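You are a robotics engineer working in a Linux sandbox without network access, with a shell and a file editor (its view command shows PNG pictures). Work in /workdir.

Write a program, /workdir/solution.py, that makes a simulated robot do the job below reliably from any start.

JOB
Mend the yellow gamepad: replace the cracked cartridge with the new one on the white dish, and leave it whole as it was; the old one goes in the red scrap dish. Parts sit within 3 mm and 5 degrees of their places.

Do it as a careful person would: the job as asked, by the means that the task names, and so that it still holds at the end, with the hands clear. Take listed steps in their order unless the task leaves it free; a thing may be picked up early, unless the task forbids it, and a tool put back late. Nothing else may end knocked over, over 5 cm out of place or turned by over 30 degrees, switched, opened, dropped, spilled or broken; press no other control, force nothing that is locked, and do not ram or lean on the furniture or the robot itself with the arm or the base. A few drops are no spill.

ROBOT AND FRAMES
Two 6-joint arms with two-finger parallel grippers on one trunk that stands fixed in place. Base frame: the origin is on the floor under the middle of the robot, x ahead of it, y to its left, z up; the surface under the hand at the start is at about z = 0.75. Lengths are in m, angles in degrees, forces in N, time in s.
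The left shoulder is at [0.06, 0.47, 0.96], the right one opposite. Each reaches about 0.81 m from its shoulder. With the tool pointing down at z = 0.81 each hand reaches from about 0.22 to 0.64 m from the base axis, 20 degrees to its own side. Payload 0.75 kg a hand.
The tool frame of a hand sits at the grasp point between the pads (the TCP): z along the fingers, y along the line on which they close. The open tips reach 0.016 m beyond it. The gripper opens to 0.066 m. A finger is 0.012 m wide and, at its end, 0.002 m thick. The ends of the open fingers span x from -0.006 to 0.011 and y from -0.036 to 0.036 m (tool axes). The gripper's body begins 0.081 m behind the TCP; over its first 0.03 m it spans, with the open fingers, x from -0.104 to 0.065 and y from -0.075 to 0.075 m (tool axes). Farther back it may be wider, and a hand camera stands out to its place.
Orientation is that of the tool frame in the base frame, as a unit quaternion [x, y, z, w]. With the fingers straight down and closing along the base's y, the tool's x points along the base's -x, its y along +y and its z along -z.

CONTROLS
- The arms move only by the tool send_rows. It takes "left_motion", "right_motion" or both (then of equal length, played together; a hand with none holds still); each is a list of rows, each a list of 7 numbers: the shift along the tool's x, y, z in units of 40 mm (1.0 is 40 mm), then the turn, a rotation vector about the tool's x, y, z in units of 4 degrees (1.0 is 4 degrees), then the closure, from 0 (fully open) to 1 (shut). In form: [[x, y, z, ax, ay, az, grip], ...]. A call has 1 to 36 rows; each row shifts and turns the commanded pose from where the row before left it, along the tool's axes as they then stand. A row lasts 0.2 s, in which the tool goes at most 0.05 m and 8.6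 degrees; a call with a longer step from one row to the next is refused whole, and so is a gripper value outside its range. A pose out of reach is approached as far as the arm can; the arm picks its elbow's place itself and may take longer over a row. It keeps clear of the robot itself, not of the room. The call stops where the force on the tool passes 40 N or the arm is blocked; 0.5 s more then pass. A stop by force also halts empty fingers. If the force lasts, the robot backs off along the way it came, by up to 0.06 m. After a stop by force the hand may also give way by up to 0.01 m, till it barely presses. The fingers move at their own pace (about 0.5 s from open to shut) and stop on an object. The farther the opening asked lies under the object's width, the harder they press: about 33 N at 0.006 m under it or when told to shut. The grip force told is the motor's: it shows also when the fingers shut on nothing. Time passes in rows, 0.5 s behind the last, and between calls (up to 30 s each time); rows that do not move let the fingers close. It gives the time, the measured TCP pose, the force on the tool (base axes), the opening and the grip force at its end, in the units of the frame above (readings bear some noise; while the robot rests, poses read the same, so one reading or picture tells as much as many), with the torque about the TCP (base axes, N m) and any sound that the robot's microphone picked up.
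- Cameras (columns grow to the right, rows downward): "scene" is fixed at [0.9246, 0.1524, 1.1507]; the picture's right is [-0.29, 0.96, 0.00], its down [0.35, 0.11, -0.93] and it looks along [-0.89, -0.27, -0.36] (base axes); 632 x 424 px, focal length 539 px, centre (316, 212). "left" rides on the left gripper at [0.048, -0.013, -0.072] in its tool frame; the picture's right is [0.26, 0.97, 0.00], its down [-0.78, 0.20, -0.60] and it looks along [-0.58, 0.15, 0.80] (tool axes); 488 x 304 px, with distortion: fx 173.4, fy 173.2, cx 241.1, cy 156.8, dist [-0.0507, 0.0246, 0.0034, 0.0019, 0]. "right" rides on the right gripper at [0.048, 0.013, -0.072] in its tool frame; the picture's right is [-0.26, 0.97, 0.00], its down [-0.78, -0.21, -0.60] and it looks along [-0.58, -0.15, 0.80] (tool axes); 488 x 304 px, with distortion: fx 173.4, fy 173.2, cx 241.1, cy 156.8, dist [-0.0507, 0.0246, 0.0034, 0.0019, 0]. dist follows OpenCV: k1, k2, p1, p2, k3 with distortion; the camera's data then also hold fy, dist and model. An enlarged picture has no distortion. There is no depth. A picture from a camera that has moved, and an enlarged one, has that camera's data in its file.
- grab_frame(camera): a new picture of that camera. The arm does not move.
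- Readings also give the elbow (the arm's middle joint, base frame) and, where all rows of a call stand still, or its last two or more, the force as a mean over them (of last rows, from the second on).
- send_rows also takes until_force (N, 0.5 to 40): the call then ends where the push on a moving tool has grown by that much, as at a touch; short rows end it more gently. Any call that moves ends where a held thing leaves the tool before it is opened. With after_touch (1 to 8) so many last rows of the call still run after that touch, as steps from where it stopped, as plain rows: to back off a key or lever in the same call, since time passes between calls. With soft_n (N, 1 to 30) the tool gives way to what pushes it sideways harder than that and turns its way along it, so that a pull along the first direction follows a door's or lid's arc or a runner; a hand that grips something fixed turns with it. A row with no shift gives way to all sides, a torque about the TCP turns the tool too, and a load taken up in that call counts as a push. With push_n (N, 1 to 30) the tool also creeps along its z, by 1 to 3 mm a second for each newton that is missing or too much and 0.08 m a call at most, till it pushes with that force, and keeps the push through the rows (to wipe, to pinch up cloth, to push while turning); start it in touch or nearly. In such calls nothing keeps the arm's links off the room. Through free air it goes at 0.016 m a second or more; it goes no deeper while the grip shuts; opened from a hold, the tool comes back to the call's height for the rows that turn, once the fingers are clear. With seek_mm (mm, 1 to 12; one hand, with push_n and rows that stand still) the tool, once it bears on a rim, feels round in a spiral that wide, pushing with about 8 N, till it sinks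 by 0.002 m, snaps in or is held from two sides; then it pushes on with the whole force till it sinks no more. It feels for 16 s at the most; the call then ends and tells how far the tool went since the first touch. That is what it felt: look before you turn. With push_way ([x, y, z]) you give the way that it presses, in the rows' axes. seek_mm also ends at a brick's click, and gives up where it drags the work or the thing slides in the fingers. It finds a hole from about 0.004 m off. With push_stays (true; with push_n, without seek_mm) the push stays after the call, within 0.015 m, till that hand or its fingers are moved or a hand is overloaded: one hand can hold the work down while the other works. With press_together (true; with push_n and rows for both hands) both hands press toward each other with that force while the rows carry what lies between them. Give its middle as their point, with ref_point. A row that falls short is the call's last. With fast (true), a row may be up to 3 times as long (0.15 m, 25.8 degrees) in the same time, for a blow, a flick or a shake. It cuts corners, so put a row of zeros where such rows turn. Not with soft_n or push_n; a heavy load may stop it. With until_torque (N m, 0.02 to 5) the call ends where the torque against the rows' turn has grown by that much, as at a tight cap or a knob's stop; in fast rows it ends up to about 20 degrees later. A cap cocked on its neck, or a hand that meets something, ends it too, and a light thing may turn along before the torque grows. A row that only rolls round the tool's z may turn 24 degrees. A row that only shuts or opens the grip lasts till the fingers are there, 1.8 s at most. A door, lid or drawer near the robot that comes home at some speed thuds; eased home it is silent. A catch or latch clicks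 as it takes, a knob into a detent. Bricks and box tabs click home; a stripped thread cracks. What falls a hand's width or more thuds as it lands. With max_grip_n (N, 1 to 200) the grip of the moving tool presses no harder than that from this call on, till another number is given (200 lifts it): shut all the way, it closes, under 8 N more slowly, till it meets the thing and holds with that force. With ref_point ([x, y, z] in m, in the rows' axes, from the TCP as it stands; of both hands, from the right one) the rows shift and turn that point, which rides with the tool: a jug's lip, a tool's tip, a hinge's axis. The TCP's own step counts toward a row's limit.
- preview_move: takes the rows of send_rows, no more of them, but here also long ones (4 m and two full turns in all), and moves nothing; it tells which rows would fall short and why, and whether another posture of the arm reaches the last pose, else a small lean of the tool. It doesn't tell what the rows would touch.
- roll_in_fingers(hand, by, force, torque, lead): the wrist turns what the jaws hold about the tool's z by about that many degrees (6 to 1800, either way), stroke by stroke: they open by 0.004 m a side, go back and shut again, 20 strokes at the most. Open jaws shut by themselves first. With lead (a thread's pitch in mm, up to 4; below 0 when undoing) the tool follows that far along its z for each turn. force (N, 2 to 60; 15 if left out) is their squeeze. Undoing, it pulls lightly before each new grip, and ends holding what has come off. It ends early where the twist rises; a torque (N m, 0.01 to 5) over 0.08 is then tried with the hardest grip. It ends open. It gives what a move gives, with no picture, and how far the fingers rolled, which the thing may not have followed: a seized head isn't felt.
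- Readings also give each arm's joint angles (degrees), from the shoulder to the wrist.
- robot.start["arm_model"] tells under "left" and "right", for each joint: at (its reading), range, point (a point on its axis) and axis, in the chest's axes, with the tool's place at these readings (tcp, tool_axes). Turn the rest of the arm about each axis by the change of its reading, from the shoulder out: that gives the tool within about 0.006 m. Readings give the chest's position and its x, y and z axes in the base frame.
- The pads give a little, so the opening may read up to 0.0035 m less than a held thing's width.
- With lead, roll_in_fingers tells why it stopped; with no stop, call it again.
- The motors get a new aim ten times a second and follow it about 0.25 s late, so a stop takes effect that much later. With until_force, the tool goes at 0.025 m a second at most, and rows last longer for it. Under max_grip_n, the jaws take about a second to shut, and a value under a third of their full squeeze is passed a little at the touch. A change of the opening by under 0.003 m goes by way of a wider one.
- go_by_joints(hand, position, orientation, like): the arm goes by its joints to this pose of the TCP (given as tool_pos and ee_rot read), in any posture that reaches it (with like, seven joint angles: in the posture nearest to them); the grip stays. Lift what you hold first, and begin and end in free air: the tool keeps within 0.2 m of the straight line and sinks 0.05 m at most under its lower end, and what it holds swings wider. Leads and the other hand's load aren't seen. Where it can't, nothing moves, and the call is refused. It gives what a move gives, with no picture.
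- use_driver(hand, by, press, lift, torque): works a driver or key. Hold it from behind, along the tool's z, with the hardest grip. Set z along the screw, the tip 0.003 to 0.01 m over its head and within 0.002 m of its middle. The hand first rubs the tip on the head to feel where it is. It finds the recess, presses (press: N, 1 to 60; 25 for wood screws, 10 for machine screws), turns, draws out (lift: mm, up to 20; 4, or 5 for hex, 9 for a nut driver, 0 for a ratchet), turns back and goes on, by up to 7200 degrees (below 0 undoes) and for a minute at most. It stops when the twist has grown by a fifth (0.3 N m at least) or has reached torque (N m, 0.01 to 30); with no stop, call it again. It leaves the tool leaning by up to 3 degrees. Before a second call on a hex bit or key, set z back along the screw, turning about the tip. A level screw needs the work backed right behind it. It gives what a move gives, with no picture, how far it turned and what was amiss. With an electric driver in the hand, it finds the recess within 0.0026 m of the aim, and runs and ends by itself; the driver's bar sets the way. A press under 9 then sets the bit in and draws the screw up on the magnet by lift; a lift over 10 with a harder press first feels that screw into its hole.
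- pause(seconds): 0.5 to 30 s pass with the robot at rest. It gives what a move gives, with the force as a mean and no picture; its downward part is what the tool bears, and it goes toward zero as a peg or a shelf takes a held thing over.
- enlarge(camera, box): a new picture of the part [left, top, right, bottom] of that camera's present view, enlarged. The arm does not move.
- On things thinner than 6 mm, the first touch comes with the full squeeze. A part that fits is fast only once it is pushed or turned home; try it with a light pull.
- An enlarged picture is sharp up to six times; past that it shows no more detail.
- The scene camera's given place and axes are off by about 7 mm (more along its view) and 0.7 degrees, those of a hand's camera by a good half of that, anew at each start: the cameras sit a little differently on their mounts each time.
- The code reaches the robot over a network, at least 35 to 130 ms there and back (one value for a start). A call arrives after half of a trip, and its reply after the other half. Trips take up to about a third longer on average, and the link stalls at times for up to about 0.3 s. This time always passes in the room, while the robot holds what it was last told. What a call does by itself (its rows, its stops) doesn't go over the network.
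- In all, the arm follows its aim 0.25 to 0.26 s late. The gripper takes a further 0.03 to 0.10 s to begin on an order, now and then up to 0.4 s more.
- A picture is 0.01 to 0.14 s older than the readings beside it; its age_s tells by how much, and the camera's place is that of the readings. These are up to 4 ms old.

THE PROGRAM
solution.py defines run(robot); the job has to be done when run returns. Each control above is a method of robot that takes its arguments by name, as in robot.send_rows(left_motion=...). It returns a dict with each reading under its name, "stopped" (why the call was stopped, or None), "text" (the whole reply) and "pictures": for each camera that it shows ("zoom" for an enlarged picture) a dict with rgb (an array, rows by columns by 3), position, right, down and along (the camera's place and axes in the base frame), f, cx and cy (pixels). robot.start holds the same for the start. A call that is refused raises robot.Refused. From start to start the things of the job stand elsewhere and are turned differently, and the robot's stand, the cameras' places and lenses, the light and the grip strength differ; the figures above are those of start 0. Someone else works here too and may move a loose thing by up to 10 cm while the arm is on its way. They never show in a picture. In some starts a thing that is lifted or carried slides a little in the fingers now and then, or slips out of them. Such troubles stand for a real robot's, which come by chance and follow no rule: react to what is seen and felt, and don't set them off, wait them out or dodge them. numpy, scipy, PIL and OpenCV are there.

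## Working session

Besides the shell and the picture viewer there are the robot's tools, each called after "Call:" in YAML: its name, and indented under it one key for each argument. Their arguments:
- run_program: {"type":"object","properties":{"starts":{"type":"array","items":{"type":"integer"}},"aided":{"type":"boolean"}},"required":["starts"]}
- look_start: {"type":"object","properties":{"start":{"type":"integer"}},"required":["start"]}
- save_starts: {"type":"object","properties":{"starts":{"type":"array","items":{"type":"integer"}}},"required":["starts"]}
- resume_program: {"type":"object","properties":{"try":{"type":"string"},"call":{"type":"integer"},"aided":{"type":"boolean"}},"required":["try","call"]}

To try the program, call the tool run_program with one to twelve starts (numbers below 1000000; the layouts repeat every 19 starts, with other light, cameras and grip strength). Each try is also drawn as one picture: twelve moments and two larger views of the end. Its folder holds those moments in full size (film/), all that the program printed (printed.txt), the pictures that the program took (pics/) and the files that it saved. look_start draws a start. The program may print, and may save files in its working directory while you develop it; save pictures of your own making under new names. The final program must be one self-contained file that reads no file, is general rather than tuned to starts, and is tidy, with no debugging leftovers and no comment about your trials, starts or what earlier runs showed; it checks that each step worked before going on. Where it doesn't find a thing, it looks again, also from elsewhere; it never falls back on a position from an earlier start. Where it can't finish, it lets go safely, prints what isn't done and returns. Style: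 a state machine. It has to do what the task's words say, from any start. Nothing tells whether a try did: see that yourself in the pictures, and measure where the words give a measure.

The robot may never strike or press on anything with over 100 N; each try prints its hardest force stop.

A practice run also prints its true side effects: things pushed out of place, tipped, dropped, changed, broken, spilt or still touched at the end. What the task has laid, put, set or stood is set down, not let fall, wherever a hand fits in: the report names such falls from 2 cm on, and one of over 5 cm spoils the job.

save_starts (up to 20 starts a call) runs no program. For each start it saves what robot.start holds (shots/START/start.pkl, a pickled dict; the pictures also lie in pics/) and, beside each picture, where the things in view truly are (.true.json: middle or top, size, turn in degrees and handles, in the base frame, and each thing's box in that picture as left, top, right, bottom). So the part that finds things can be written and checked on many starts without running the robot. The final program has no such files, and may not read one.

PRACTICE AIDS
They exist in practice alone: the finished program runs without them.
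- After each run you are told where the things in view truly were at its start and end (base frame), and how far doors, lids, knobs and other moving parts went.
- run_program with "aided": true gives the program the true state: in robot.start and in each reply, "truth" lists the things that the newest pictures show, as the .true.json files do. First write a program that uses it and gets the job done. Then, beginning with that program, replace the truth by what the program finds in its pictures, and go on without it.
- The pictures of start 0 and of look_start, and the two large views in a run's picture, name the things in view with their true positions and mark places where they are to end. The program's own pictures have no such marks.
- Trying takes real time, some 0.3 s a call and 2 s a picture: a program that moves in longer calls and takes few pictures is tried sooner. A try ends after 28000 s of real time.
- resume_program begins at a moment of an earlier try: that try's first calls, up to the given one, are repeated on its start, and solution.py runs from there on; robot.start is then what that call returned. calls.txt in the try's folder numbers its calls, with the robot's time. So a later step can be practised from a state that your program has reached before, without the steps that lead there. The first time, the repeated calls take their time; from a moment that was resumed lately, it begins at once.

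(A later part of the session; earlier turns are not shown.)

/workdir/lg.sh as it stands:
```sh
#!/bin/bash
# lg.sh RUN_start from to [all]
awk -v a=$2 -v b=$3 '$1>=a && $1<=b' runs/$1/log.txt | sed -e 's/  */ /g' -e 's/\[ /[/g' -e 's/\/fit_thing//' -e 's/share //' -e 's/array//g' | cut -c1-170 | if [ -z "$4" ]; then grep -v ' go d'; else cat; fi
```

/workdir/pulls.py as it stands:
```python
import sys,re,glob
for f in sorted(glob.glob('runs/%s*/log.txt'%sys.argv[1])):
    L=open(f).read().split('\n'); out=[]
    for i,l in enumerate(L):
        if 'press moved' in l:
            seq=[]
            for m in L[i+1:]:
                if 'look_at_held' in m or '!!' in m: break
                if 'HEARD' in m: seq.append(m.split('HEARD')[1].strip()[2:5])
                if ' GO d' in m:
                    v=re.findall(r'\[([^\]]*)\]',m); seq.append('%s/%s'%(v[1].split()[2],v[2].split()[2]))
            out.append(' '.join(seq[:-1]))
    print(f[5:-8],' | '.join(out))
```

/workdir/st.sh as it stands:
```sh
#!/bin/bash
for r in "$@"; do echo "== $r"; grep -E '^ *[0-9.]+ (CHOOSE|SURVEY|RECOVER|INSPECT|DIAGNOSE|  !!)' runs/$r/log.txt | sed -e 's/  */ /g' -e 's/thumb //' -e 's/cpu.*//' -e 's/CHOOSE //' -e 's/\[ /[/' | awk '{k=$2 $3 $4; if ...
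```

Call:
run_program:
  starts: [136,139,148,137,152,153,160,159]

```text
start 136: the program ran to its end; ended at 515 s after 454 calls; force stops 0; side effects: none; picture: runs/038_start136/film.png
truly, at the start (base frame, m): yellow gamepad middle [0.328, -0.185, 0.765], turned -92.0 degrees; cartridge middle [0.44, -0.024, 0.764], turned -166.0 degrees; stick cover middle [0.333, -0.185, 0.781], turned -92.0 degrees; thumb grip middle [0.334, -0.163, 0.796], turned -92.0 degrees; thumb grip middle [0.333, -0.207, 0.796], turned -92.0 degrees; red scrap dish top [0.323, -0.026, 0.754], turned -81.0 degrees; red scrap dish middle [0.323, -0.026, 0.758], turned -81.0 degrees; iron's power key middle [0.578, -0.334, 0.772], slid to -0.0 (shut 0.0, open 0.002); service card middle [0.519, -0.225, 0.79], turned -90.0 degrees; cordless soldering iron middle [0.578, -0.333, 0.762], turned -90.0 degrees; white dish middle [0.448, -0.188, 0.754], turned -90.0 degrees; soldering tray middle [0.615, -0.34, 0.757], turned -90.0 degrees; green circuit board middle [0.642, -0.39, 0.756], turned -90.0 degrees; kitchen scale tare button middle [0.574, -0.135, 0.769], slid to -0.0 (shut 0.0, open 0.002); blue circuit board middle [0.735, -0.36, 0.753], turned -90.0 degrees; kitchen scale middle [0.66, -0.08, 0.759], turned -90.0 degrees
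truly, at the end (base frame, m): yellow gamepad middle [0.326, -0.177, 0.765], turned -92.0 degrees; cartridge middle [0.332, -0.156, 0.783], turned -92.0 degrees; cartridge middle [0.331, -0.2, 0.783], turned 178.0 degrees; stick cover middle [0.332, -0.178, 0.781], turned -92.0 degrees; thumb grip middle [0.332, -0.156, 0.796], turned -94.0 degrees; thumb grip middle [0.331, -0.2, 0.796], turned -92.0 degrees; cracked cartridge middle [0.322, -0.023, 0.768], turned -96.0 degrees; red scrap dish top [0.323, -0.026, 0.754], turned -81.0 degrees; service card middle [0.519, -0.225, 0.79], turned -90.0 degrees; white dish middle [0.448, -0.188, 0.754], turned -90.0 degrees; soldering tray middle [0.615, -0.34, 0.757], turned -90.0 degrees; kitchen scale tare button middle [0.574, -0.135, 0.769], slid to -0.0 (shut 0.0, open 0.002); green circuit board middle [0.642, -0.39, 0.756], turned -90.0 degrees; red scrap dish middle [0.323, -0.026, 0.758], turned -81.0 degrees
truly, parts that move: iron's power key slides from 0 (shut) to 2 (open) mm: -0 at the start, -0 to -0 on the way, -0 at the end; kitchen scale tare button slides from 0 (shut) to 2 (open) mm: -0 at the start, -0 to -0 on the way, -0 at the end
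Trouble in TAKE: the cover is not in sight
t 514.9 cpu 40 fits 192

start 139: the program ran to its end; ended at 416 s after 328 calls; force stops 0; side effects: none; picture: runs/038_start139/film.png
truly, at the start (base frame, m): yellow gamepad middle [0.335, -0.169, 0.765], turned -100.0 degrees; cartridge middle [0.337, 0.02, 0.764], turned 151.0 degrees; stick cover middle [0.341, -0.17, 0.781], turned -100.0 degrees; thumb grip middle [0.345, -0.149, 0.796], turned -100.0 degrees; thumb grip middle [0.337, -0.192, 0.796], turned -100.0 degrees; red scrap dish top [0.433, -0.02, 0.754], turned 15.0 degrees; red scrap dish middle [0.433, -0.02, 0.758], turned 15.0 degrees; white dish middle [0.448, -0.138, 0.754], turned -90.0 degrees; kitchen scale tare button middle [0.574, -0.085, 0.769], slid to -0.0 (shut 0.0, open 0.002); service card middle [0.519, -0.175, 0.79], turned -90.0 degrees; iron's power key middle [0.578, -0.284, 0.772], slid to -0.0 (shut 0.0, open 0.002); cordless soldering iron middle [0.578, -0.283, 0.762], turned -90.0 degrees; soldering tray middle [0.615, -0.29, 0.757], turned -90.0 degrees; kitchen scale middle [0.66, -0.03, 0.759], turned -90.0 degrees; green circuit board middle [0.642, -0.34, 0.756], turned -90.0 degrees; blue circuit board middle [0.735, -0.31, 0.753], turned -90.0 degrees
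truly, at the end (base frame, m): yellow gamepad middle [0.335, -0.165, 0.765], turned -99.0 degrees; cartridge middle [0.337, -0.188, 0.783], turned 171.0 degrees; stick cover middle [0.34, -0.166, 0.781], turned -99.0 degrees; thumb grip middle [0.344, -0.144, 0.796], turned -99.0 degrees; thumb grip middle [0.337, -0.188, 0.796], turned -99.0 degrees; cracked cartridge middle [0.433, -0.017, 0.768], turned -104.0 degrees; red scrap dish top [0.433, -0.02, 0.754], turned 15.0 degrees; service card middle [0.519, -0.175, 0.79], turned -90.0 degrees; iron's power key middle [0.578, -0.284, 0.772], slid to -0.0 (shut 0.0, open 0.002); white dish middle [0.448, -0.138, 0.754], turned -90.0 degrees; cordless soldering iron middle [0.578, -0.283, 0.762], turned -90.0 degrees; soldering tray middle [0.615, -0.29, 0.757], turned -90.0 degrees; green circuit board middle [0.642, -0.34, 0.756], turned -90.0 degrees; kitchen scale tare button middle [0.574, -0.085, 0.769], slid to -0.0 (shut 0.0, open 0.002); red scrap dish middle [0.433, -0.02, 0.758], turned 15.0 degrees
truly, parts that move: kitchen scale tare button slides from 0 (shut) to 2 (open) mm: -0 at the start, -0 to -0 on the way, -0 at the end; iron's power key slides from 0 (shut) to 2 (open) mm: -0 at the start, -0 to -0 on the way, -0 at the end
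t 415.9 cpu 27 fits 125

start 148: the program ran to its end; ended at 520 s after 422 calls; force stops 0; side effects: none; picture: runs/038_start148/film.png
truly, at the start (base frame, m): yellow gamepad middle [0.277, 0.034, 0.765], turned -113.0 degrees; cartridge middle [0.445, 0.041, 0.764], turned 55.0 degrees; stick cover middle [0.282, 0.032, 0.781], turned -113.0 degrees; thumb grip middle [0.291, 0.053, 0.796], turned -113.0 degrees; thumb grip middle [0.274, 0.012, 0.796], turned -113.0 degrees; red scrap dish top [0.415, 0.122, 0.754], turned -90.0 degrees; white dish middle [0.398, -0.038, 0.754], turned -90.0 degrees; service card middle [0.469, -0.075, 0.79], turned -90.0 degrees; kitchen scale tare button middle [0.524, 0.015, 0.769], slid to -0.0 (shut 0.0, open 0.002); red scrap dish middle [0.415, 0.122, 0.758], turned -90.0 degrees; cordless soldering iron middle [0.528, -0.183, 0.762], turned -90.0 degrees; iron's power key middle [0.528, -0.184, 0.772], slid to -0.0 (shut 0.0, open 0.002); soldering tray middle [0.565, -0.19, 0.757], turned -90.0 degrees; kitchen scale middle [0.61, 0.07, 0.759], turned -90.0 degrees; green circuit board middle [0.592, -0.24, 0.756], turned -90.0 degrees; solder reel middle [0.679, -0.128, 0.762], turned -130.0 degrees
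truly, at the end (base frame, m): yellow gamepad middle [0.279, 0.028, 0.765], turned -113.0 degrees; stick cover middle [0.284, 0.025, 0.781], turned -113.0 degrees; thumb grip middle [0.293, 0.046, 0.796], turned -113.0 degrees; thumb grip middle [0.276, 0.005, 0.796], turned -111.0 degrees; cracked cartridge middle [0.415, 0.119, 0.768], turned -121.0 degrees; red scrap dish top [0.415, 0.122, 0.754], turned -90.0 degrees; iron's power key middle [0.528, -0.184, 0.772], slid to -0.0 (shut 0.0, open 0.002); cordless soldering iron middle [0.528, -0.183, 0.762], turned -90.0 degrees; red scrap dish middle [0.415, 0.122, 0.758], turned -90.0 degrees; green circuit board middle [0.592, -0.24, 0.756], turned -90.0 degrees; soldering tray middle [0.565, -0.19, 0.757], turned -90.0 degrees; service card middle [0.469, -0.075, 0.79], turned -90.0 degrees; white dish middle [0.398, -0.038, 0.754], turned -90.0 degrees; thumb stick middle [0.526, -0.62, 0.782], turned to -0.0 degrees (shut 0.0, open 20.0); blue circuit board middle [0.685, -0.21, 0.753], turned -90.0 degrees; kitchen scale tare button middle [0.524, 0.015, 0.769], slid to -0.0 (shut 0.0, open 0.002)
truly, parts that move: kitchen scale tare button slides from 0 (shut) to 2 (open) mm: -0 at the start, -0 to -0 on the way, -0 at the end; iron's power key slides from 0 (shut) to 2 (open) mm: -0 at the start, -0 to -0 on the way, -0 at the end; thumb stick turns from 0 (shut) to 20 (open) degrees: -0 at the start, -0 to -0 on the way, -0 at the end; thumb stick turns from 0 (shut) to 20 (open) degrees: -0 at the start, -0 to -0 on the way, -0 at the end; thumb stick turns from 0 (shut) to 20 (open) degrees: -0 at the start, -0 to -0 on the way, -0 at the end; flex contact pad turns from 0 (shut) to 50 (open) degrees: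 1.5 at the start, 1.5 to 1.5 on the way, 1.5 at the end; ribbon cable turns from 0 (shut) to 50 (open) degrees: 0.1 at the start, 0.1 to 0.1 on the way, 0.1 at the end; ribbon loop turns from 0 (shut) to 50 (open) degrees: -0 at the start, -0 to -0 on the way, -0 at the end
Trouble in TAKE: something is in the right hand's way
t 520.2 cpu 40 fits 171

start 137: the program ran to its end; ended at 477 s after 398 calls; force stops 0; side effects: none; picture: runs/038_start137/film.png
truly, at the start (base frame, m): yellow gamepad middle [0.393, -0.079, 0.765], turned -81.0 degrees; cartridge middle [0.56, -0.048, 0.764], turned -70.0 degrees; stick cover middle [0.399, -0.078, 0.781], turned -81.0 degrees; thumb grip middle [0.395, -0.056, 0.796], turned -81.0 degrees; thumb grip middle [0.402, -0.1, 0.796], turned -81.0 degrees; red scrap dish top [0.515, 0.022, 0.754], turned -90.0 degrees; red scrap dish middle [0.515, 0.022, 0.758], turned -90.0 degrees; white dish middle [0.498, -0.138, 0.754], turned -90.0 degrees; kitchen scale tare button middle [0.624, -0.085, 0.769], slid to -0.0 (shut 0.0, open 0.002); service card middle [0.569, -0.175, 0.79], turned -90.0 degrees; kitchen scale middle [0.71, -0.03, 0.759], turned -90.0 degrees
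truly, at the end (base frame, m): yellow gamepad middle [0.408, -0.063, 0.765], turned -79.0 degrees; cartridge middle [0.417, -0.083, 0.783], turned -79.0 degrees; stick cover middle [0.413, -0.062, 0.781], turned -79.0 degrees; thumb grip middle [0.409, -0.04, 0.796], turned -82.0 degrees; thumb grip middle [0.417, -0.083, 0.796], turned -82.0 degrees; cracked cartridge middle [0.518, 0.018, 0.768], turned -76.0 degrees; red scrap dish top [0.515, 0.022, 0.754], turned -90.0 degrees; service card middle [0.569, -0.175, 0.79], turned -90.0 degrees; white dish middle [0.498, -0.138, 0.754], turned -90.0 degrees; cordless soldering iron middle [0.628, -0.283, 0.762], turned -90.0 degrees; soldering tray middle [0.665, -0.29, 0.757], turned -90.0 degrees; green circuit board middle [0.692, -0.34, 0.756], turned -90.0 degrees; kitchen scale tare button middle [0.624, -0.085, 0.769], slid to -0.0 (shut 0.0, open 0.002); red scrap dish middle [0.515, 0.022, 0.758], turned -90.0 degrees
truly, parts that move: kitchen scale tare button slides from 0 (shut) to 2 (open) mm: -0 at the start, -0 to -0 on the way, -0 at the end; curing drawer slides from 0 (shut) to 92 (open) mm: 0 at the start, 0 to 0 on the way, 0 at the end
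t 477.3 cpu 33 fits 158

start 152: the program ran to its end; ended at 436 s after 369 calls; force stops 0; side effects: none; picture: runs/038_start152/film.png
truly, at the start (base frame, m): yellow gamepad middle [0.339, -0.07, 0.765], turned -104.0 degrees; cartridge middle [0.444, -0.012, 0.764], turned 92.0 degrees; stick cover middle [0.344, -0.072, 0.781], turned -104.0 degrees; thumb grip middle [0.349, -0.05, 0.796], turned -104.0 degrees; thumb grip middle [0.339, -0.093, 0.796], turned -104.0 degrees; red scrap dish top [0.394, 0.109, 0.754], turned -167.0 degrees; red scrap dish middle [0.394, 0.109, 0.758], turned -167.0 degrees; service card middle [0.519, -0.125, 0.79], turned -90.0 degrees; white dish middle [0.448, -0.088, 0.754], turned -90.0 degrees; iron's power key middle [0.578, -0.234, 0.772], slid to -0.0 (shut 0.0, open 0.002); cordless soldering iron middle [0.578, -0.233, 0.762], turned -90.0 degrees; soldering tray middle [0.615, -0.24, 0.757], turned -90.0 degrees; green circuit board middle [0.642, -0.29, 0.756], turned -90.0 degrees; kitchen scale middle [0.66, 0.02, 0.759], turned -90.0 degrees; solder reel middle [0.729, -0.178, 0.762], turned -130.0 degrees
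truly, at the end (base frame, m): yellow gamepad middle [0.343, -0.07, 0.765], turned -104.0 degrees; cartridge middle [0.343, -0.093, 0.783], turned 76.0 degrees; stick cover middle [0.349, -0.071, 0.781], turned -104.0 degrees; thumb grip middle [0.354, -0.05, 0.796], turned -104.0 degrees; thumb grip middle [0.343, -0.092, 0.796], turned -104.0 degrees; cracked cartridge middle [0.398, 0.108, 0.768], turned -107.0 degrees; red scrap dish top [0.394, 0.109, 0.754], turned -167.0 degrees; iron's power key middle [0.578, -0.234, 0.772], slid to -0.0 (shut 0.0, open 0.002); red scrap dish middle [0.394, 0.109, 0.758], turned -167.0 degrees; service card middle [0.519, -0.125, 0.79], turned -90.0 degrees; cordless soldering iron middle [0.578, -0.233, 0.762], turned -90.0 degrees; white dish middle [0.448, -0.088, 0.754], turned -90.0 degrees; soldering tray middle [0.615, -0.24, 0.757], turned -90.0 degrees; kitchen scale tare button middle [0.574, -0.035, 0.769], slid to -0.0 (shut 0.0, open 0.002)
truly, parts that move: iron's power key slides from 0 (shut) to 2 (open) mm: -0 at the start, -0 to -0 on the way, -0 at the end; kitchen scale tare button slides from 0 (shut) to 2 (open) mm: -0 at the start, -0 to -0 on the way, -0 at the end
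t 436.2 cpu 28 fits 132

start 153: the program ran to its end; ended at 493 s after 362 calls; force stops 0; side effects: none; picture: runs/038_start153/film.png
truly, at the start (base frame, m): yellow gamepad middle [0.397, 0.104, 0.765], turned -74.0 degrees; cartridge middle [0.368, -0.033, 0.764], turned -79.0 degrees; stick cover middle [0.402, 0.106, 0.781], turned -74.0 degrees; thumb grip middle [0.396, 0.127, 0.796], turned -74.0 degrees; thumb grip middle [0.408, 0.085, 0.796], turned -74.0 degrees; red scrap dish top [0.515, 0.122, 0.754], turned -90.0 degrees; white dish middle [0.498, -0.038, 0.754], turned -90.0 degrees; service card middle [0.569, -0.075, 0.79], turned -90.0 degrees; cordless soldering iron middle [0.628, -0.183, 0.762], turned -90.0 degrees; red scrap dish middle [0.515, 0.122, 0.758], turned -90.0 degrees; kitchen scale tare button middle [0.624, 0.015, 0.769], slid to -0.0 (shut 0.0, open 0.002); soldering tray middle [0.665, -0.19, 0.757], turned -90.0 degrees; green circuit board middle [0.692, -0.24, 0.756], turned -90.0 degrees; kitchen scale middle [0.71, 0.07, 0.759], turned -90.0 degrees; solder reel middle [0.779, -0.128, 0.762], turned -130.0 degrees
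truly, at the end (base frame, m): yellow gamepad middle [0.405, 0.093, 0.765], turned -76.0 degrees; cartridge middle [0.416, 0.073, 0.783], turned -76.0 degrees; stick cover middle [0.41, 0.095, 0.781], turned -76.0 degrees; thumb grip middle [0.405, 0.116, 0.796], turned -74.0 degrees; thumb grip middle [0.416, 0.073, 0.796], turned -76.0 degrees; cracked cartridge middle [0.518, 0.119, 0.768], turned -75.0 degrees; red scrap dish top [0.515, 0.122, 0.754], turned -90.0 degrees; red scrap dish middle [0.515, 0.122, 0.758], turned -90.0 degrees; iron's power key middle [0.628, -0.184, 0.772], slid to -0.0 (shut 0.0, open 0.002); service card middle [0.569, -0.075, 0.79], turned -90.0 degrees; cordless soldering iron middle [0.628, -0.183, 0.762], turned -90.0 degrees; white dish middle [0.498, -0.038, 0.754], turned -90.0 degrees; soldering tray middle [0.665, -0.19, 0.757], turned -90.0 degrees; green circuit board middle [0.692, -0.24, 0.756], turned -90.0 degrees
truly, parts that move: kitchen scale tare button slides from 0 (shut) to 2 (open) mm: -0 at the start, -0 to -0 on the way, -0 at the end; iron's power key slides from 0 (shut) to 2 (open) mm: -0 at the start, -0 to -0 on the way, -0 at the end; curing drawer slides from 0 (shut) to 92 (open) mm: 0 at the start, 0 to 0 on the way, 0 at the end; cure key slides from 0 (shut) to 2 (open) mm: -0 at the start, -0 to -0 on the way, -0 at the end
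t 492.9 cpu 28 fits 136

start 160: the program ran to its end; ended at 433 s after 350 calls; force stops 0; side effects: none; picture: runs/038_start160/film.png
truly, at the start (base frame, m): yellow gamepad middle [0.339, 0.157, 0.765], turned -80.0 degrees; cartridge middle [0.457, 0.146, 0.764], turned -161.0 degrees; stick cover middle [0.345, 0.158, 0.781], turned -80.0 degrees; thumb grip middle [0.341, 0.18, 0.796], turned -80.0 degrees; thumb grip middle [0.348, 0.137, 0.796], turned -80.0 degrees; red scrap dish top [0.308, 0.009, 0.754], turned -79.0 degrees; red scrap dish middle [0.308, 0.009, 0.758], turned -79.0 degrees; white dish middle [0.448, 0.012, 0.754], turned -90.0 degrees; service card middle [0.519, -0.025, 0.79], turned -90.0 degrees; cordless soldering iron middle [0.578, -0.133, 0.762], turned -90.0 degrees; iron's power key middle [0.578, -0.134, 0.772], slid to -0.0 (shut 0.0, open 0.002); kitchen scale tare button middle [0.574, 0.065, 0.769], slid to -0.0 (shut 0.0, open 0.002); soldering tray middle [0.615, -0.14, 0.757], turned -90.0 degrees; green circuit board middle [0.642, -0.19, 0.756], turned -90.0 degrees; kitchen scale middle [0.66, 0.12, 0.759], turned -90.0 degrees; solder reel middle [0.729, -0.078, 0.762], turned -130.0 degrees
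truly, at the end (base frame, m): yellow gamepad middle [0.344, 0.15, 0.765], turned -79.0 degrees; cartridge middle [0.353, 0.129, 0.783], turned -169.0 degrees; stick cover middle [0.349, 0.151, 0.781], turned -79.0 degrees; thumb grip middle [0.345, 0.173, 0.796], turned -81.0 degrees; thumb grip middle [0.353, 0.129, 0.796], turned -80.0 degrees; cracked cartridge middle [0.311, 0.007, 0.768], turned -93.0 degrees; red scrap dish top [0.308, 0.009, 0.754], turned -79.0 degrees; iron's power key middle [0.578, -0.134, 0.772], slid to -0.0 (shut 0.0, open 0.002); cordless soldering iron middle [0.578, -0.133, 0.762], turned -90.0 degrees; green circuit board middle [0.642, -0.19, 0.756], turned -90.0 degrees; kitchen scale tare button middle [0.574, 0.065, 0.769], slid to -0.0 (shut 0.0, open 0.002); thumb stick middle [0.576, -0.57, 0.782], turned to -0.0 degrees (shut 0.0, open 20.0); soldering tray middle [0.615, -0.14, 0.757], turned -90.0 degrees; service card middle [0.519, -0.025, 0.79], turned -90.0 degrees; white dish middle [0.448, 0.012, 0.754], turned -90.0 degrees; red scrap dish middle [0.308, 0.009, 0.758], turned -79.0 degrees
truly, parts that move: iron's power key slides from 0 (shut) to 2 (open) mm: -0 at the start, -0 to -0 on the way, -0 at the end; kitchen scale tare button slides from 0 (shut) to 2 (open) mm: -0 at the start, -0 to -0 on the way, -0 at the end; thumb stick turns from 0 (shut) to 20 (open) degrees: -0 at the start, -0 to -0 on the way, -0 at the end
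t 432.8 cpu 29 fits 144

start 159: the program ran to its end; ended at 460 s after 336 calls; force stops 0; side effects: none; picture: runs/038_start159/film.png
truly, at the start (base frame, m): yellow gamepad middle [0.376, -0.094, 0.765], turned -74.0 degrees; cartridge middle [0.421, -0.29, 0.764], turned 18.0 degrees; stick cover middle [0.381, -0.092, 0.781], turned -74.0 degrees; thumb grip middle [0.375, -0.071, 0.796], turned -74.0 degrees; thumb grip middle [0.387, -0.113, 0.796], turned -74.0 degrees; red scrap dish top [0.516, -0.089, 0.754], turned 75.0 degrees; red scrap dish middle [0.516, -0.089, 0.758], turned 75.0 degrees; service card middle [0.569, -0.225, 0.79], turned -90.0 degrees; white dish middle [0.498, -0.188, 0.754], turned -90.0 degrees; iron's power key middle [0.628, -0.334, 0.772], slid to -0.0 (shut 0.0, open 0.002); cordless soldering iron middle [0.628, -0.333, 0.762], turned -90.0 degrees; soldering tray middle [0.665, -0.34, 0.757], turned -90.0 degrees; green circuit board middle [0.692, -0.39, 0.756], turned -90.0 degrees
truly, at the end (base frame, m): yellow gamepad middle [0.378, -0.09, 0.765], turned -72.0 degrees; stick cover middle [0.383, -0.088, 0.781], turned -72.0 degrees; thumb grip middle [0.376, -0.067, 0.796], turned -73.0 degrees; thumb grip middle [0.39, -0.109, 0.796], turned -74.0 degrees; cracked cartridge middle [0.517, -0.089, 0.768], turned 15.0 degrees; red scrap dish top [0.516, -0.089, 0.754], turned 75.0 degrees; white dish middle [0.498, -0.188, 0.754], turned -90.0 degrees; service card middle [0.569, -0.225, 0.79], turned -90.0 degrees; iron's power key middle [0.628, -0.334, 0.772], slid to -0.0 (shut 0.0, open 0.002); cordless soldering iron middle [0.628, -0.333, 0.762], turned -90.0 degrees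; red scrap dish middle [0.516, -0.089, 0.758], turned 75.0 degrees; kitchen scale tare button middle [0.624, -0.135, 0.769], slid to -0.0 (shut 0.0, open 0.002); soldering tray middle [0.665, -0.34, 0.757], turned -90.0 degrees; green circuit board middle [0.692, -0.39, 0.756], turned -90.0 degrees
truly, parts that move: iron's power key slides from 0 (shut) to 2 (open) mm: -0 at the start, -0 to -0 on the way, -0 at the end; kitchen scale tare button slides from 0 (shut) to 2 (open) mm: -0 at the start, -0 to -0 on the way, -0 at the end
t 459.5 cpu 26 fits 120
```

```bash
cd /workdir; N=40 ./st.sh 038_start136 038_start148 038_start137
```

```text
== 038_start136
 0.0 SURVEY 
 37.7 grip TABLE right turn 180 lean 20 to [330. -330. 750.] -91 helper 
 148.3 cover TABLE right turn 180 lean 20 to [410. -310. 750.] -91 helper 
 206.1 DIAGNOSE cracked cartridge right
 214.5 cracked cartridge DISH right turn 180 lean 20 to [323.3 -23.8 754. ] -96 
 250.7 new cartridge PAD right turn 0 lean 20 to [332.2 -206.3 769.5] -1 
 299.2 cover PAD right turn 180 lean 20 to [333. -184.4 776.5] -91 
 314.4 !! Trouble the cover is not in sight
 314.4 RECOVER cover right
 319.5 SURVEY cover right
 350.9 cover PAD right turn 180 lean 20 to [330.9 -177.1 776.5] -91 
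 386.1 grip PAD right turn -15 lean 20 to [330.3 -199.1 787.5] -91 
 499.2 INSPECT grip right
== 038_start148
 0.0 SURVEY 
 32.1 grip TABLE left turn 0 lean 28 to [330. 150. 750.] -112 helper 
 144.9 cover TABLE left turn 0 lean 20 to [310. -110. 750.] -82 helper 
 160.8 !! Trouble something is in the right hand's way
 160.8 RECOVER cover left
 163.6 SURVEY cover left
 230.2 cover TABLE left turn 0 lean 20 to [310. -110. 750.] -50 helper 
 302.9 DIAGNOSE cracked cartridge left
 319.7 cracked cartridge DISH left turn 0 lean 28 to [412. 122.7 754. ] -117 
 347.3 new cartridge PAD left turn 0 lean 20 to [276.2 8.7 769.5] -20 
 391.2 cover PAD left turn 0 lean 20 to [284. 29.3 776.5] -110 
 432.6 grip PAD left turn 90 lean 10 to [276.2 8.7 787.5] -110 
 482.2 !! Moved 
 482.2 grip PAD left turn -15 lean 20 to [291.8 49.8 787.5] -110 
 511.0 INSPECT grip left
== 038_start137
 0.0 SURVEY 
 38.9 grip TABLE right turn 180 lean 20 to [370. -250. 750.] -80 helper 
 148.2 cover TABLE right turn 180 lean 20 to [430. -230. 750.] -80 helper 
 208.7 DIAGNOSE cracked cartridge right
 217.9 cracked cartridge DISH left turn 0 lean 35 to [518.4 26.6 754. ] -75 
 255.6 new cartridge PAD right turn 0 lean 20 to [403.8 -99.1 769.5] 9 
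 311.7 !! Moved 
 311.7 new cartridge PAD right turn 0 lean 20 to [408.2 -94. 769.5] 9 
 324.2 cover PAD right turn 0 lean 10 to [404.5 -72.3 776.5] -80 
 377.2 grip PAD right turn 29 lean 20 to [408.2 -94. 787.5] -80 
 457.5 INSPECT grip right
```

```bash
cd /workdir; ./lg.sh 038_start136 297 352; echo; ./lg.sh 038_start148 144 164 all
```

```text
 299.2 r GO d [0. 0. 40.] err [1.4 1.6 -0.7] F [0.3 1.4 -0.8] gap 33.8
 299.2 fit#69 seat/look yellow 0.95 n 340 [1.1 0.3 -0.1 0. -0. -0. ]
 299.2 fit#70 g/seat/sits_well teal 0.93 n 235 [0. -0. 0.4 -0.3 -0.6 0.5]
 299.2 CHOOSE cover PAD right turn 180 lean 20 to [333. -184.4 776.5] -91 cpu 0.0
 299.2 TAKE cover right
 312.5 fit#71 take/look grey 0.99 n 157 [5.7 -7.9 0.1 -0. 0. -0.8]
 314.4 fit#72 take/look grey 0.02 n 3 [-3.3 6.2 0.1 0. 0. 1. ]
 314.4 fit#73 take/look grey 0.02 n 3 [-3.3 6.2 0.1 0. 0. 1.1]
 314.4 likely cover []
 314.4 likely cover [([298., -160., 127.])]
 314.4 fit#74 look/search grey 0.11 n 6 [-3. -7.1 0.5 -0. -0. -2.1]
 314.4 fit#75 look/search grey 0.08 n 4 [-2.2 -13.6 1.1 0. -0. 0.8]
 314.4 fit#76 look/search grey 0.12 n 4 [31.7 -20.9 1.5 0. 0. 21.1]
 314.4 fit#77 look/search grey 0.07 n 3 [-3.5 -16.9 1.4 0. -0. 0.9]
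 314.4 fit#78 look/search grey 0.11 n 10 [21.4 -9.5 0.4 0. -0. -1.7]
 314.4 fit#79 look/search grey 0.13 n 13 [-14.3 -27.8 2.7 -0. -0. -12.6]
 314.4 !! Trouble the cover is not in sight
 314.4 RECOVER cover right
 319.5 r GO d [0. 0. 30.] err [-0.3 -0.2 -1.1] F [-0.5 -0.1 -1.4] gap 41.8
 319.5 SURVEY cover right
 327.5 fit#80 g/survey/calibrate black 0.48 n 122 [-3.9 2.5 6.3 0.2 0. -0.1]
 330.5 fit#81 g/survey/calibrate black 0.56 n 145 [1. -0.8 0.6 0. -0. -0. ]
 330.5 likely gamepad [([365., -150., 165.])]
 330.5 fit#82 survey/search yellow 0.10 n 17 [4.7 11.5 27.1 -0.7 6.3 3.7]
 330.5 fit#83 survey/search yellow 0.05 n 16 [-17.7 -7.8 6.1 1.2 0. 0.4]
 330.5 fit#84 survey/search yellow 0.07 n 19 [-1.2 3.9 19.2 -1. 1.7 0.3]
 330.5 likely gamepad [([338., -182., -90.])]
 330.5 fit#85 survey/search yellow 0.96 n 343 [-0.7 3.3 -3.6 -0.4 -0.5 -3.2]
 330.5 likely scrap dish [([330., -20., 97.])]
 330.5 fit#86 survey/search red 0.93 n 113 [0.7 -3.2 -0.2 -0. 0. -0.2]
 330.5 likely thumb grip [([335., -322., 0.]), ([460., -358., 0.]), ([458., -310., 0.])]
 330.5 fit#87 survey/search black 1.00 n 36 [-0.7 -0. -0.7 0. 0. -0. ]
 330.5 likely thumb grip [([332., -380., 0.]), ([460., -358., 0.]), ([458., -310., 0.])]
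 330.5 fit#88 survey/search black 1.00 n 38 [-0.7 -1.7 -1. 0. 0. -0. ]
 330.5 likely cover [([460., -335., 90.]), ([235., -242., 90.])]
 330.5 fit#89 survey/search grey 0.94 n 124 [0.9 -1.6 -0.9 0. -0. -4.7]
 340.0 fit#90 g/survey/calibrate black 0.32 n 79 [1.6 4. -4.2 0.1 0. -0.1]
 345.9 fit#91 g/survey/calibrate black 0.66 n 171 [1. -0.8 0.5 0. -0. -0.1]
 345.9 likely gamepad [([332., -192., -90.])]
 345.9 fit#92 survey/search yellow 0.89 n 328 [-0.5 2.5 17.5 -2.4 2. 0.2]
 345.9 likely gamepad [([335., -165., -90.])]
 345.9 fit#93 survey/search yellow 0.89 n 321 [-4.7 -6.6 0.2 0.5 -0.4 -3.1]
 345.9 found [('gamepad', ([331., -177., -92.])), ('scrap dish', ([323., -23., 99.])), ('thumb grip', ([335., -322., -91.])), ('thumb grip', ([334., -382., -90.])), ('cov
 350.9 CHOOSE cover PAD right turn 180 lean 20 to [330.9 -177.1 776.5] -91 cpu 0.0
 350.9 TAKE cover right

 144.9 l GO d [0. 0. 40.] err [-1.7 0.7 -6.1] F [1.9 -2.7 -0.6] gap 32.7
 144.9 fit#25 lay/look black 0.93 n 67 [-0.4 -1.8 1.1 -0. 0. 0. ]
 144.9 CHOOSE cover TABLE left turn 0 lean 20 to [310. -110. 750.] -82 helper cpu 0.1
 144.9 TAKE cover left
 147.2 l go d [-105.1 -15.7 43.3] err [0.6 0.2 -3.6] F [2.9 -2.7 -0.8] gap 32.7
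 148.2 fit#26 take/look yellow 0.97 n 273 [-1. 0.1 -3. -1.6 0.3 -0.2]
 153.9 r go d [-124. 297.3 -201.3] err [4.9 14. 30.8] F [-0.7 -2.4 0.5] gap 0.0
 153.9 fit#27 hold_pad_down/look yellow 0.98 n 132 [0.5 0.5 0.1 -0.4 0.1 0.2]
 156.5 r go d [-4.1 -13.1 -60.5] err [-0.3 9.3 17.1] F [-1.3 -3.3 1.3] gap 0.0
 156.5 fit#28 hold_pad_down/look yellow 0.91 n 185 [-0.5 -0. 0.4 0.1 0.1 -0.2]
 158.6 r go d [-0.2 -9.3 -27.7] err [-4. 6.9 12. ] F [-1.8 -3. 0.9] gap 0.0
 160.8 r GO d [4. -6.9 -18. ] err [-2.4 6.3 9.4] F [-1.3 -2.6 1.1] gap 0.0
 160.8 !! Trouble something is in the right hand's way
 160.8 RECOVER cover left
 163.6 r GO d [0. 0. 30.] err [0.2 3.8 1.3] F [1.5 2.8 -2.7] gap 0.0
 163.6 SURVEY cover left
```

```bash
cd /workdir; ./lg.sh 038_start137 280 325 all; python pulls.py 038 | head -50
```

```text
 280.1 r go d [-0.8 1.4 4.2] err [2.4 0.2 0.4] F [4.7 3.7 -0.2] gap 33.8
 281.6 r go d [-2.4 -0.2 -0.4] err [-1.1 -2.9 -7.2] F [2.6 2. -1.9] gap 33.8
 282.9 r go d [1.1 2.9 7.2] err [0.3 -1.4 -2.6] F [-0.6 -0.1 -2.1] gap 33.8
 284.4 r go d [-0.3 1.4 2.6] err [0.3 -1.6 -2.7] F [2.6 1.5 -0.9] gap 33.8
 285.8 r go d [-0.3 1.6 2.7] err [-0.6 -2.2 -2.5] F [-2.8 -3.2 -2.2] gap 33.8
 287.2 r go d [0.6 2.2 2.5] err [-1. -0.2 -2.1] F [-1.7 -0.5 -0.9] gap 33.8
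 288.6 r go d [1. 0.2 2.1] err [-0.3 -0.4 -1.9] F [-4. -3.6 -0.7] gap 33.8
 291.5 r GO d [0. 0. 12.] err [-0.6 0. -2.6] F [2.7 1.6 -2.1] gap 20.8
 291.5 fit#52 g/take/look_at_held teal 0.98 n 214 [1.4 -0.1 -1.6 -0. -0.3 -0.1]
 291.5 CHOOSE new cartridge PAD right turn 0 lean 20 to [403.8 -99.1 769.5] 9 cpu 0.0
 291.5 SEAT new cartridge right
 296.7 r go d [-152.1 -50.3 52.8] err [-2.7 -1.8 2.8] F [1. 0.9 -0.9] gap 20.8
 296.7 fit#53 seat/look yellow 0.96 n 162 [-7.4 -1.7 -2.2 -1. 0.8 -0. ]
 296.7 fit#54 measure/look yellow 0.95 n 191 [-0. -0.1 0.2 0. 0.1 -0. ]
 296.7 fit#55 seat/measure/look_at_held teal 0.99 n 210 [0. 0. -0.1 -0. -0.7 -0.1]
 299.2 r go d [-4. 0.7 -14.8] err [-0.5 -0.2 -2.1] F [0. -2. -0.7] gap 20.8
 299.2 fit#56 measure/look yellow 0.96 n 218 [-0.2 0.2 -0.1 0.1 0. 0.1]
 299.2 fit#57 seat/measure/look_at_held teal 0.99 n 211 [0. -0. -0. -0. -0.7 -0.1]
 302.1 r go d [0.3 0.3 -21.6] err [0. 0.2 -1.2] F [-0.9 -1.5 -0.8] gap 20.8
 302.1 fit#58 measure/look yellow 0.95 n 210 [0.2 -0.4 0.2 0.1 0.2 -0.1]
 302.1 fit#59 seat/measure/look_at_held teal 0.99 n 211 [0.1 0. -0.2 -0. -0.4 -0. ]
 304.6 r GO d [0.1 -0.5 -6.8] err [0.9 2.2 0.2] F [1.5 1.2 0.7] gap 20.8
 304.6 fit#60 measure/look yellow 0.96 n 209 [0.9 1.9 0.1 0. 0. 0.2]
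 304.6 fit#61 seat/measure/look_at_held teal 0.99 n 211 [0. 0. -0. -0.1 -0.3 -0. ]
 306.8 r GO d [0.1 -0.3 -4.7] err [2.1 3.2 4.7] F [-0.5 -0.1 3.7] gap 20.8
 306.8 fit#62 measure/look yellow 0.96 n 211 [1.9 2.8 0.1 0.1 0.1 0.6]
 306.8 fit#63 seat/measure/look_at_held teal 0.99 n 205 [0. -0. 0. -0.1 -0.4 -0. ]
 309.2 r GO d [0. -0.3 -7.6] err [3.6 4. 7.5] F [0.6 0.9 7. ] gap 20.8
 309.2 fit#64 measure/look yellow 0.95 n 207 [3.4 3.7 -0.1 -0.1 0. 0.9]
 309.2 fit#65 seat/measure/look_at_held teal 0.99 n 205 [0. 0. 0. -0.1 -0.4 -0. ]
 311.7 r GO d [0.1 -0.3 -10.6] err [4.3 5.5 10.5] F [0.4 0.1 11.2] gap 20.8
 311.7 fit#66 measure/look yellow 0.96 n 207 [4.2 5.1 0.1 0.1 -0.1 0.5]
 311.7 !! Moved 
 311.7 CHOOSE new cartridge PAD right turn 0 lean 20 to [408.2 -94. 769.5] 9 cpu 0.0
 311.7 SEAT new cartridge right
 313.9 r go d [0.1 -0.3 41.5] err [-1.6 -0.9 -2. ] F [-1.4 -0.9 -1.2] gap 20.8
 313.9 fit#67 seat/look yellow 0.93 n 183 [-0.3 0.7 -0.3 -0.1 -0.2 0.3]
 313.9 fit#68 measure/look yellow 0.96 n 221 [-0.1 -0.1 0. 0. -0. -0. ]
 313.9 fit#69 seat/measure/look_at_held teal 0.97 n 206 [-0.1 -0. 0.2 -0. -0.7 -0. ]
 317.3 r go d [1.3 1.5 -31.5] err [1.1 -0.4 -0.3] F [-0.7 -1.6 -1.7] gap 20.8
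 317.3 fit#70 measure/look yellow 0.96 n 203 [0.5 -0.3 0.5 0. 0.2 -0.1]
 317.3 fit#71 seat/measure/look_at_held teal 0.94 n 201 [0.1 0. -0.2 -0. -0.4 -0. ]
 319.6 r GO d [-0.7 0.1 -7.4] err [0.2 0.8 -0. ] F [1.8 2.8 -1.6] gap 20.8
 319.6 fit#72 measure/look yellow 0.97 n 213 [0.2 0.5 0. -0. 0. 0.4]
 319.6 fit#73 seat/measure/look_at_held teal 0.99 n 210 [0. 0. -0. -0.1 -0.5 -0. ]
 324.2 r GO d [0. 0. 40.] err [1. 1.1 -1. ] F [-0.9 -1.4 -1.2] gap 33.8
 324.2 fit#74 seat/look yellow 0.96 n 327 [0.1 -0.2 0. -0.5 -0.5 0. ]
 324.2 fit#75 g/seat/sits_well teal 0.96 n 244 [-0.1 -0.1 0.2 -0.1 -0. -0. ]
 324.2 CHOOSE cover PAD right turn 0 lean 10 to [404.5 -72.3 776.5] -80 cpu 0.0
 324.2 TAKE cover right
038_start136 pop 0.3/-0.5 | pop 0.3/-0.9 | pop -1.2/-2.3 -0.4/-1.5
038_start137 pop -0.1/-0.7 0.8/-0.2 | pop -0.1/-1. -0.7/0.2 | pop -1.8/0.6 -2.2/-0.4
038_start139 pop 0.4/-1.7 | pop -0.3/-1.7 -0.2/-1.5 | pop 1.6/-0.3
038_start148 pop -2.9/0.4 -5.5/-1.2 -4.1/-1.4 pop | -2.1/0. -2.8/-1.4 -3.9/-0.8 -3.4/-2.3 | -1.2/0.1 -3.3/-1.8 -3.3/-1.6 -2.1/-0.8
038_start152 pop -1.9/0.2 -5.5/-1.2 -7.6/-1.6 -7.4/-2.2 pop | -1.3/-0.2 -3.7/-2.6 -2.5/-0.7 -4.4/-2. -4.4/-1.6 | -2.3/-0.1 -3.1/-1.5 -2.7/-2.5 -3.8/-1.2
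038_start153 pop -0.3/-1.4 -0.5/-1.4 | pop -1.2/-1.1 -1.2/-1.5 | pop 0.1/-1.5
038_start159 pop 0.7/1.2 pop | pop -1.5/-0.1 -2.3/-2. | -1.5/-0.2 -0.8/-1.3 -2.3/-1.4 -0.5/-1.4
038_start160 pop -0.9/-0.8 -0.9/-1.5 | pop 0.3/-0.4 | pop 1.2/0.
```

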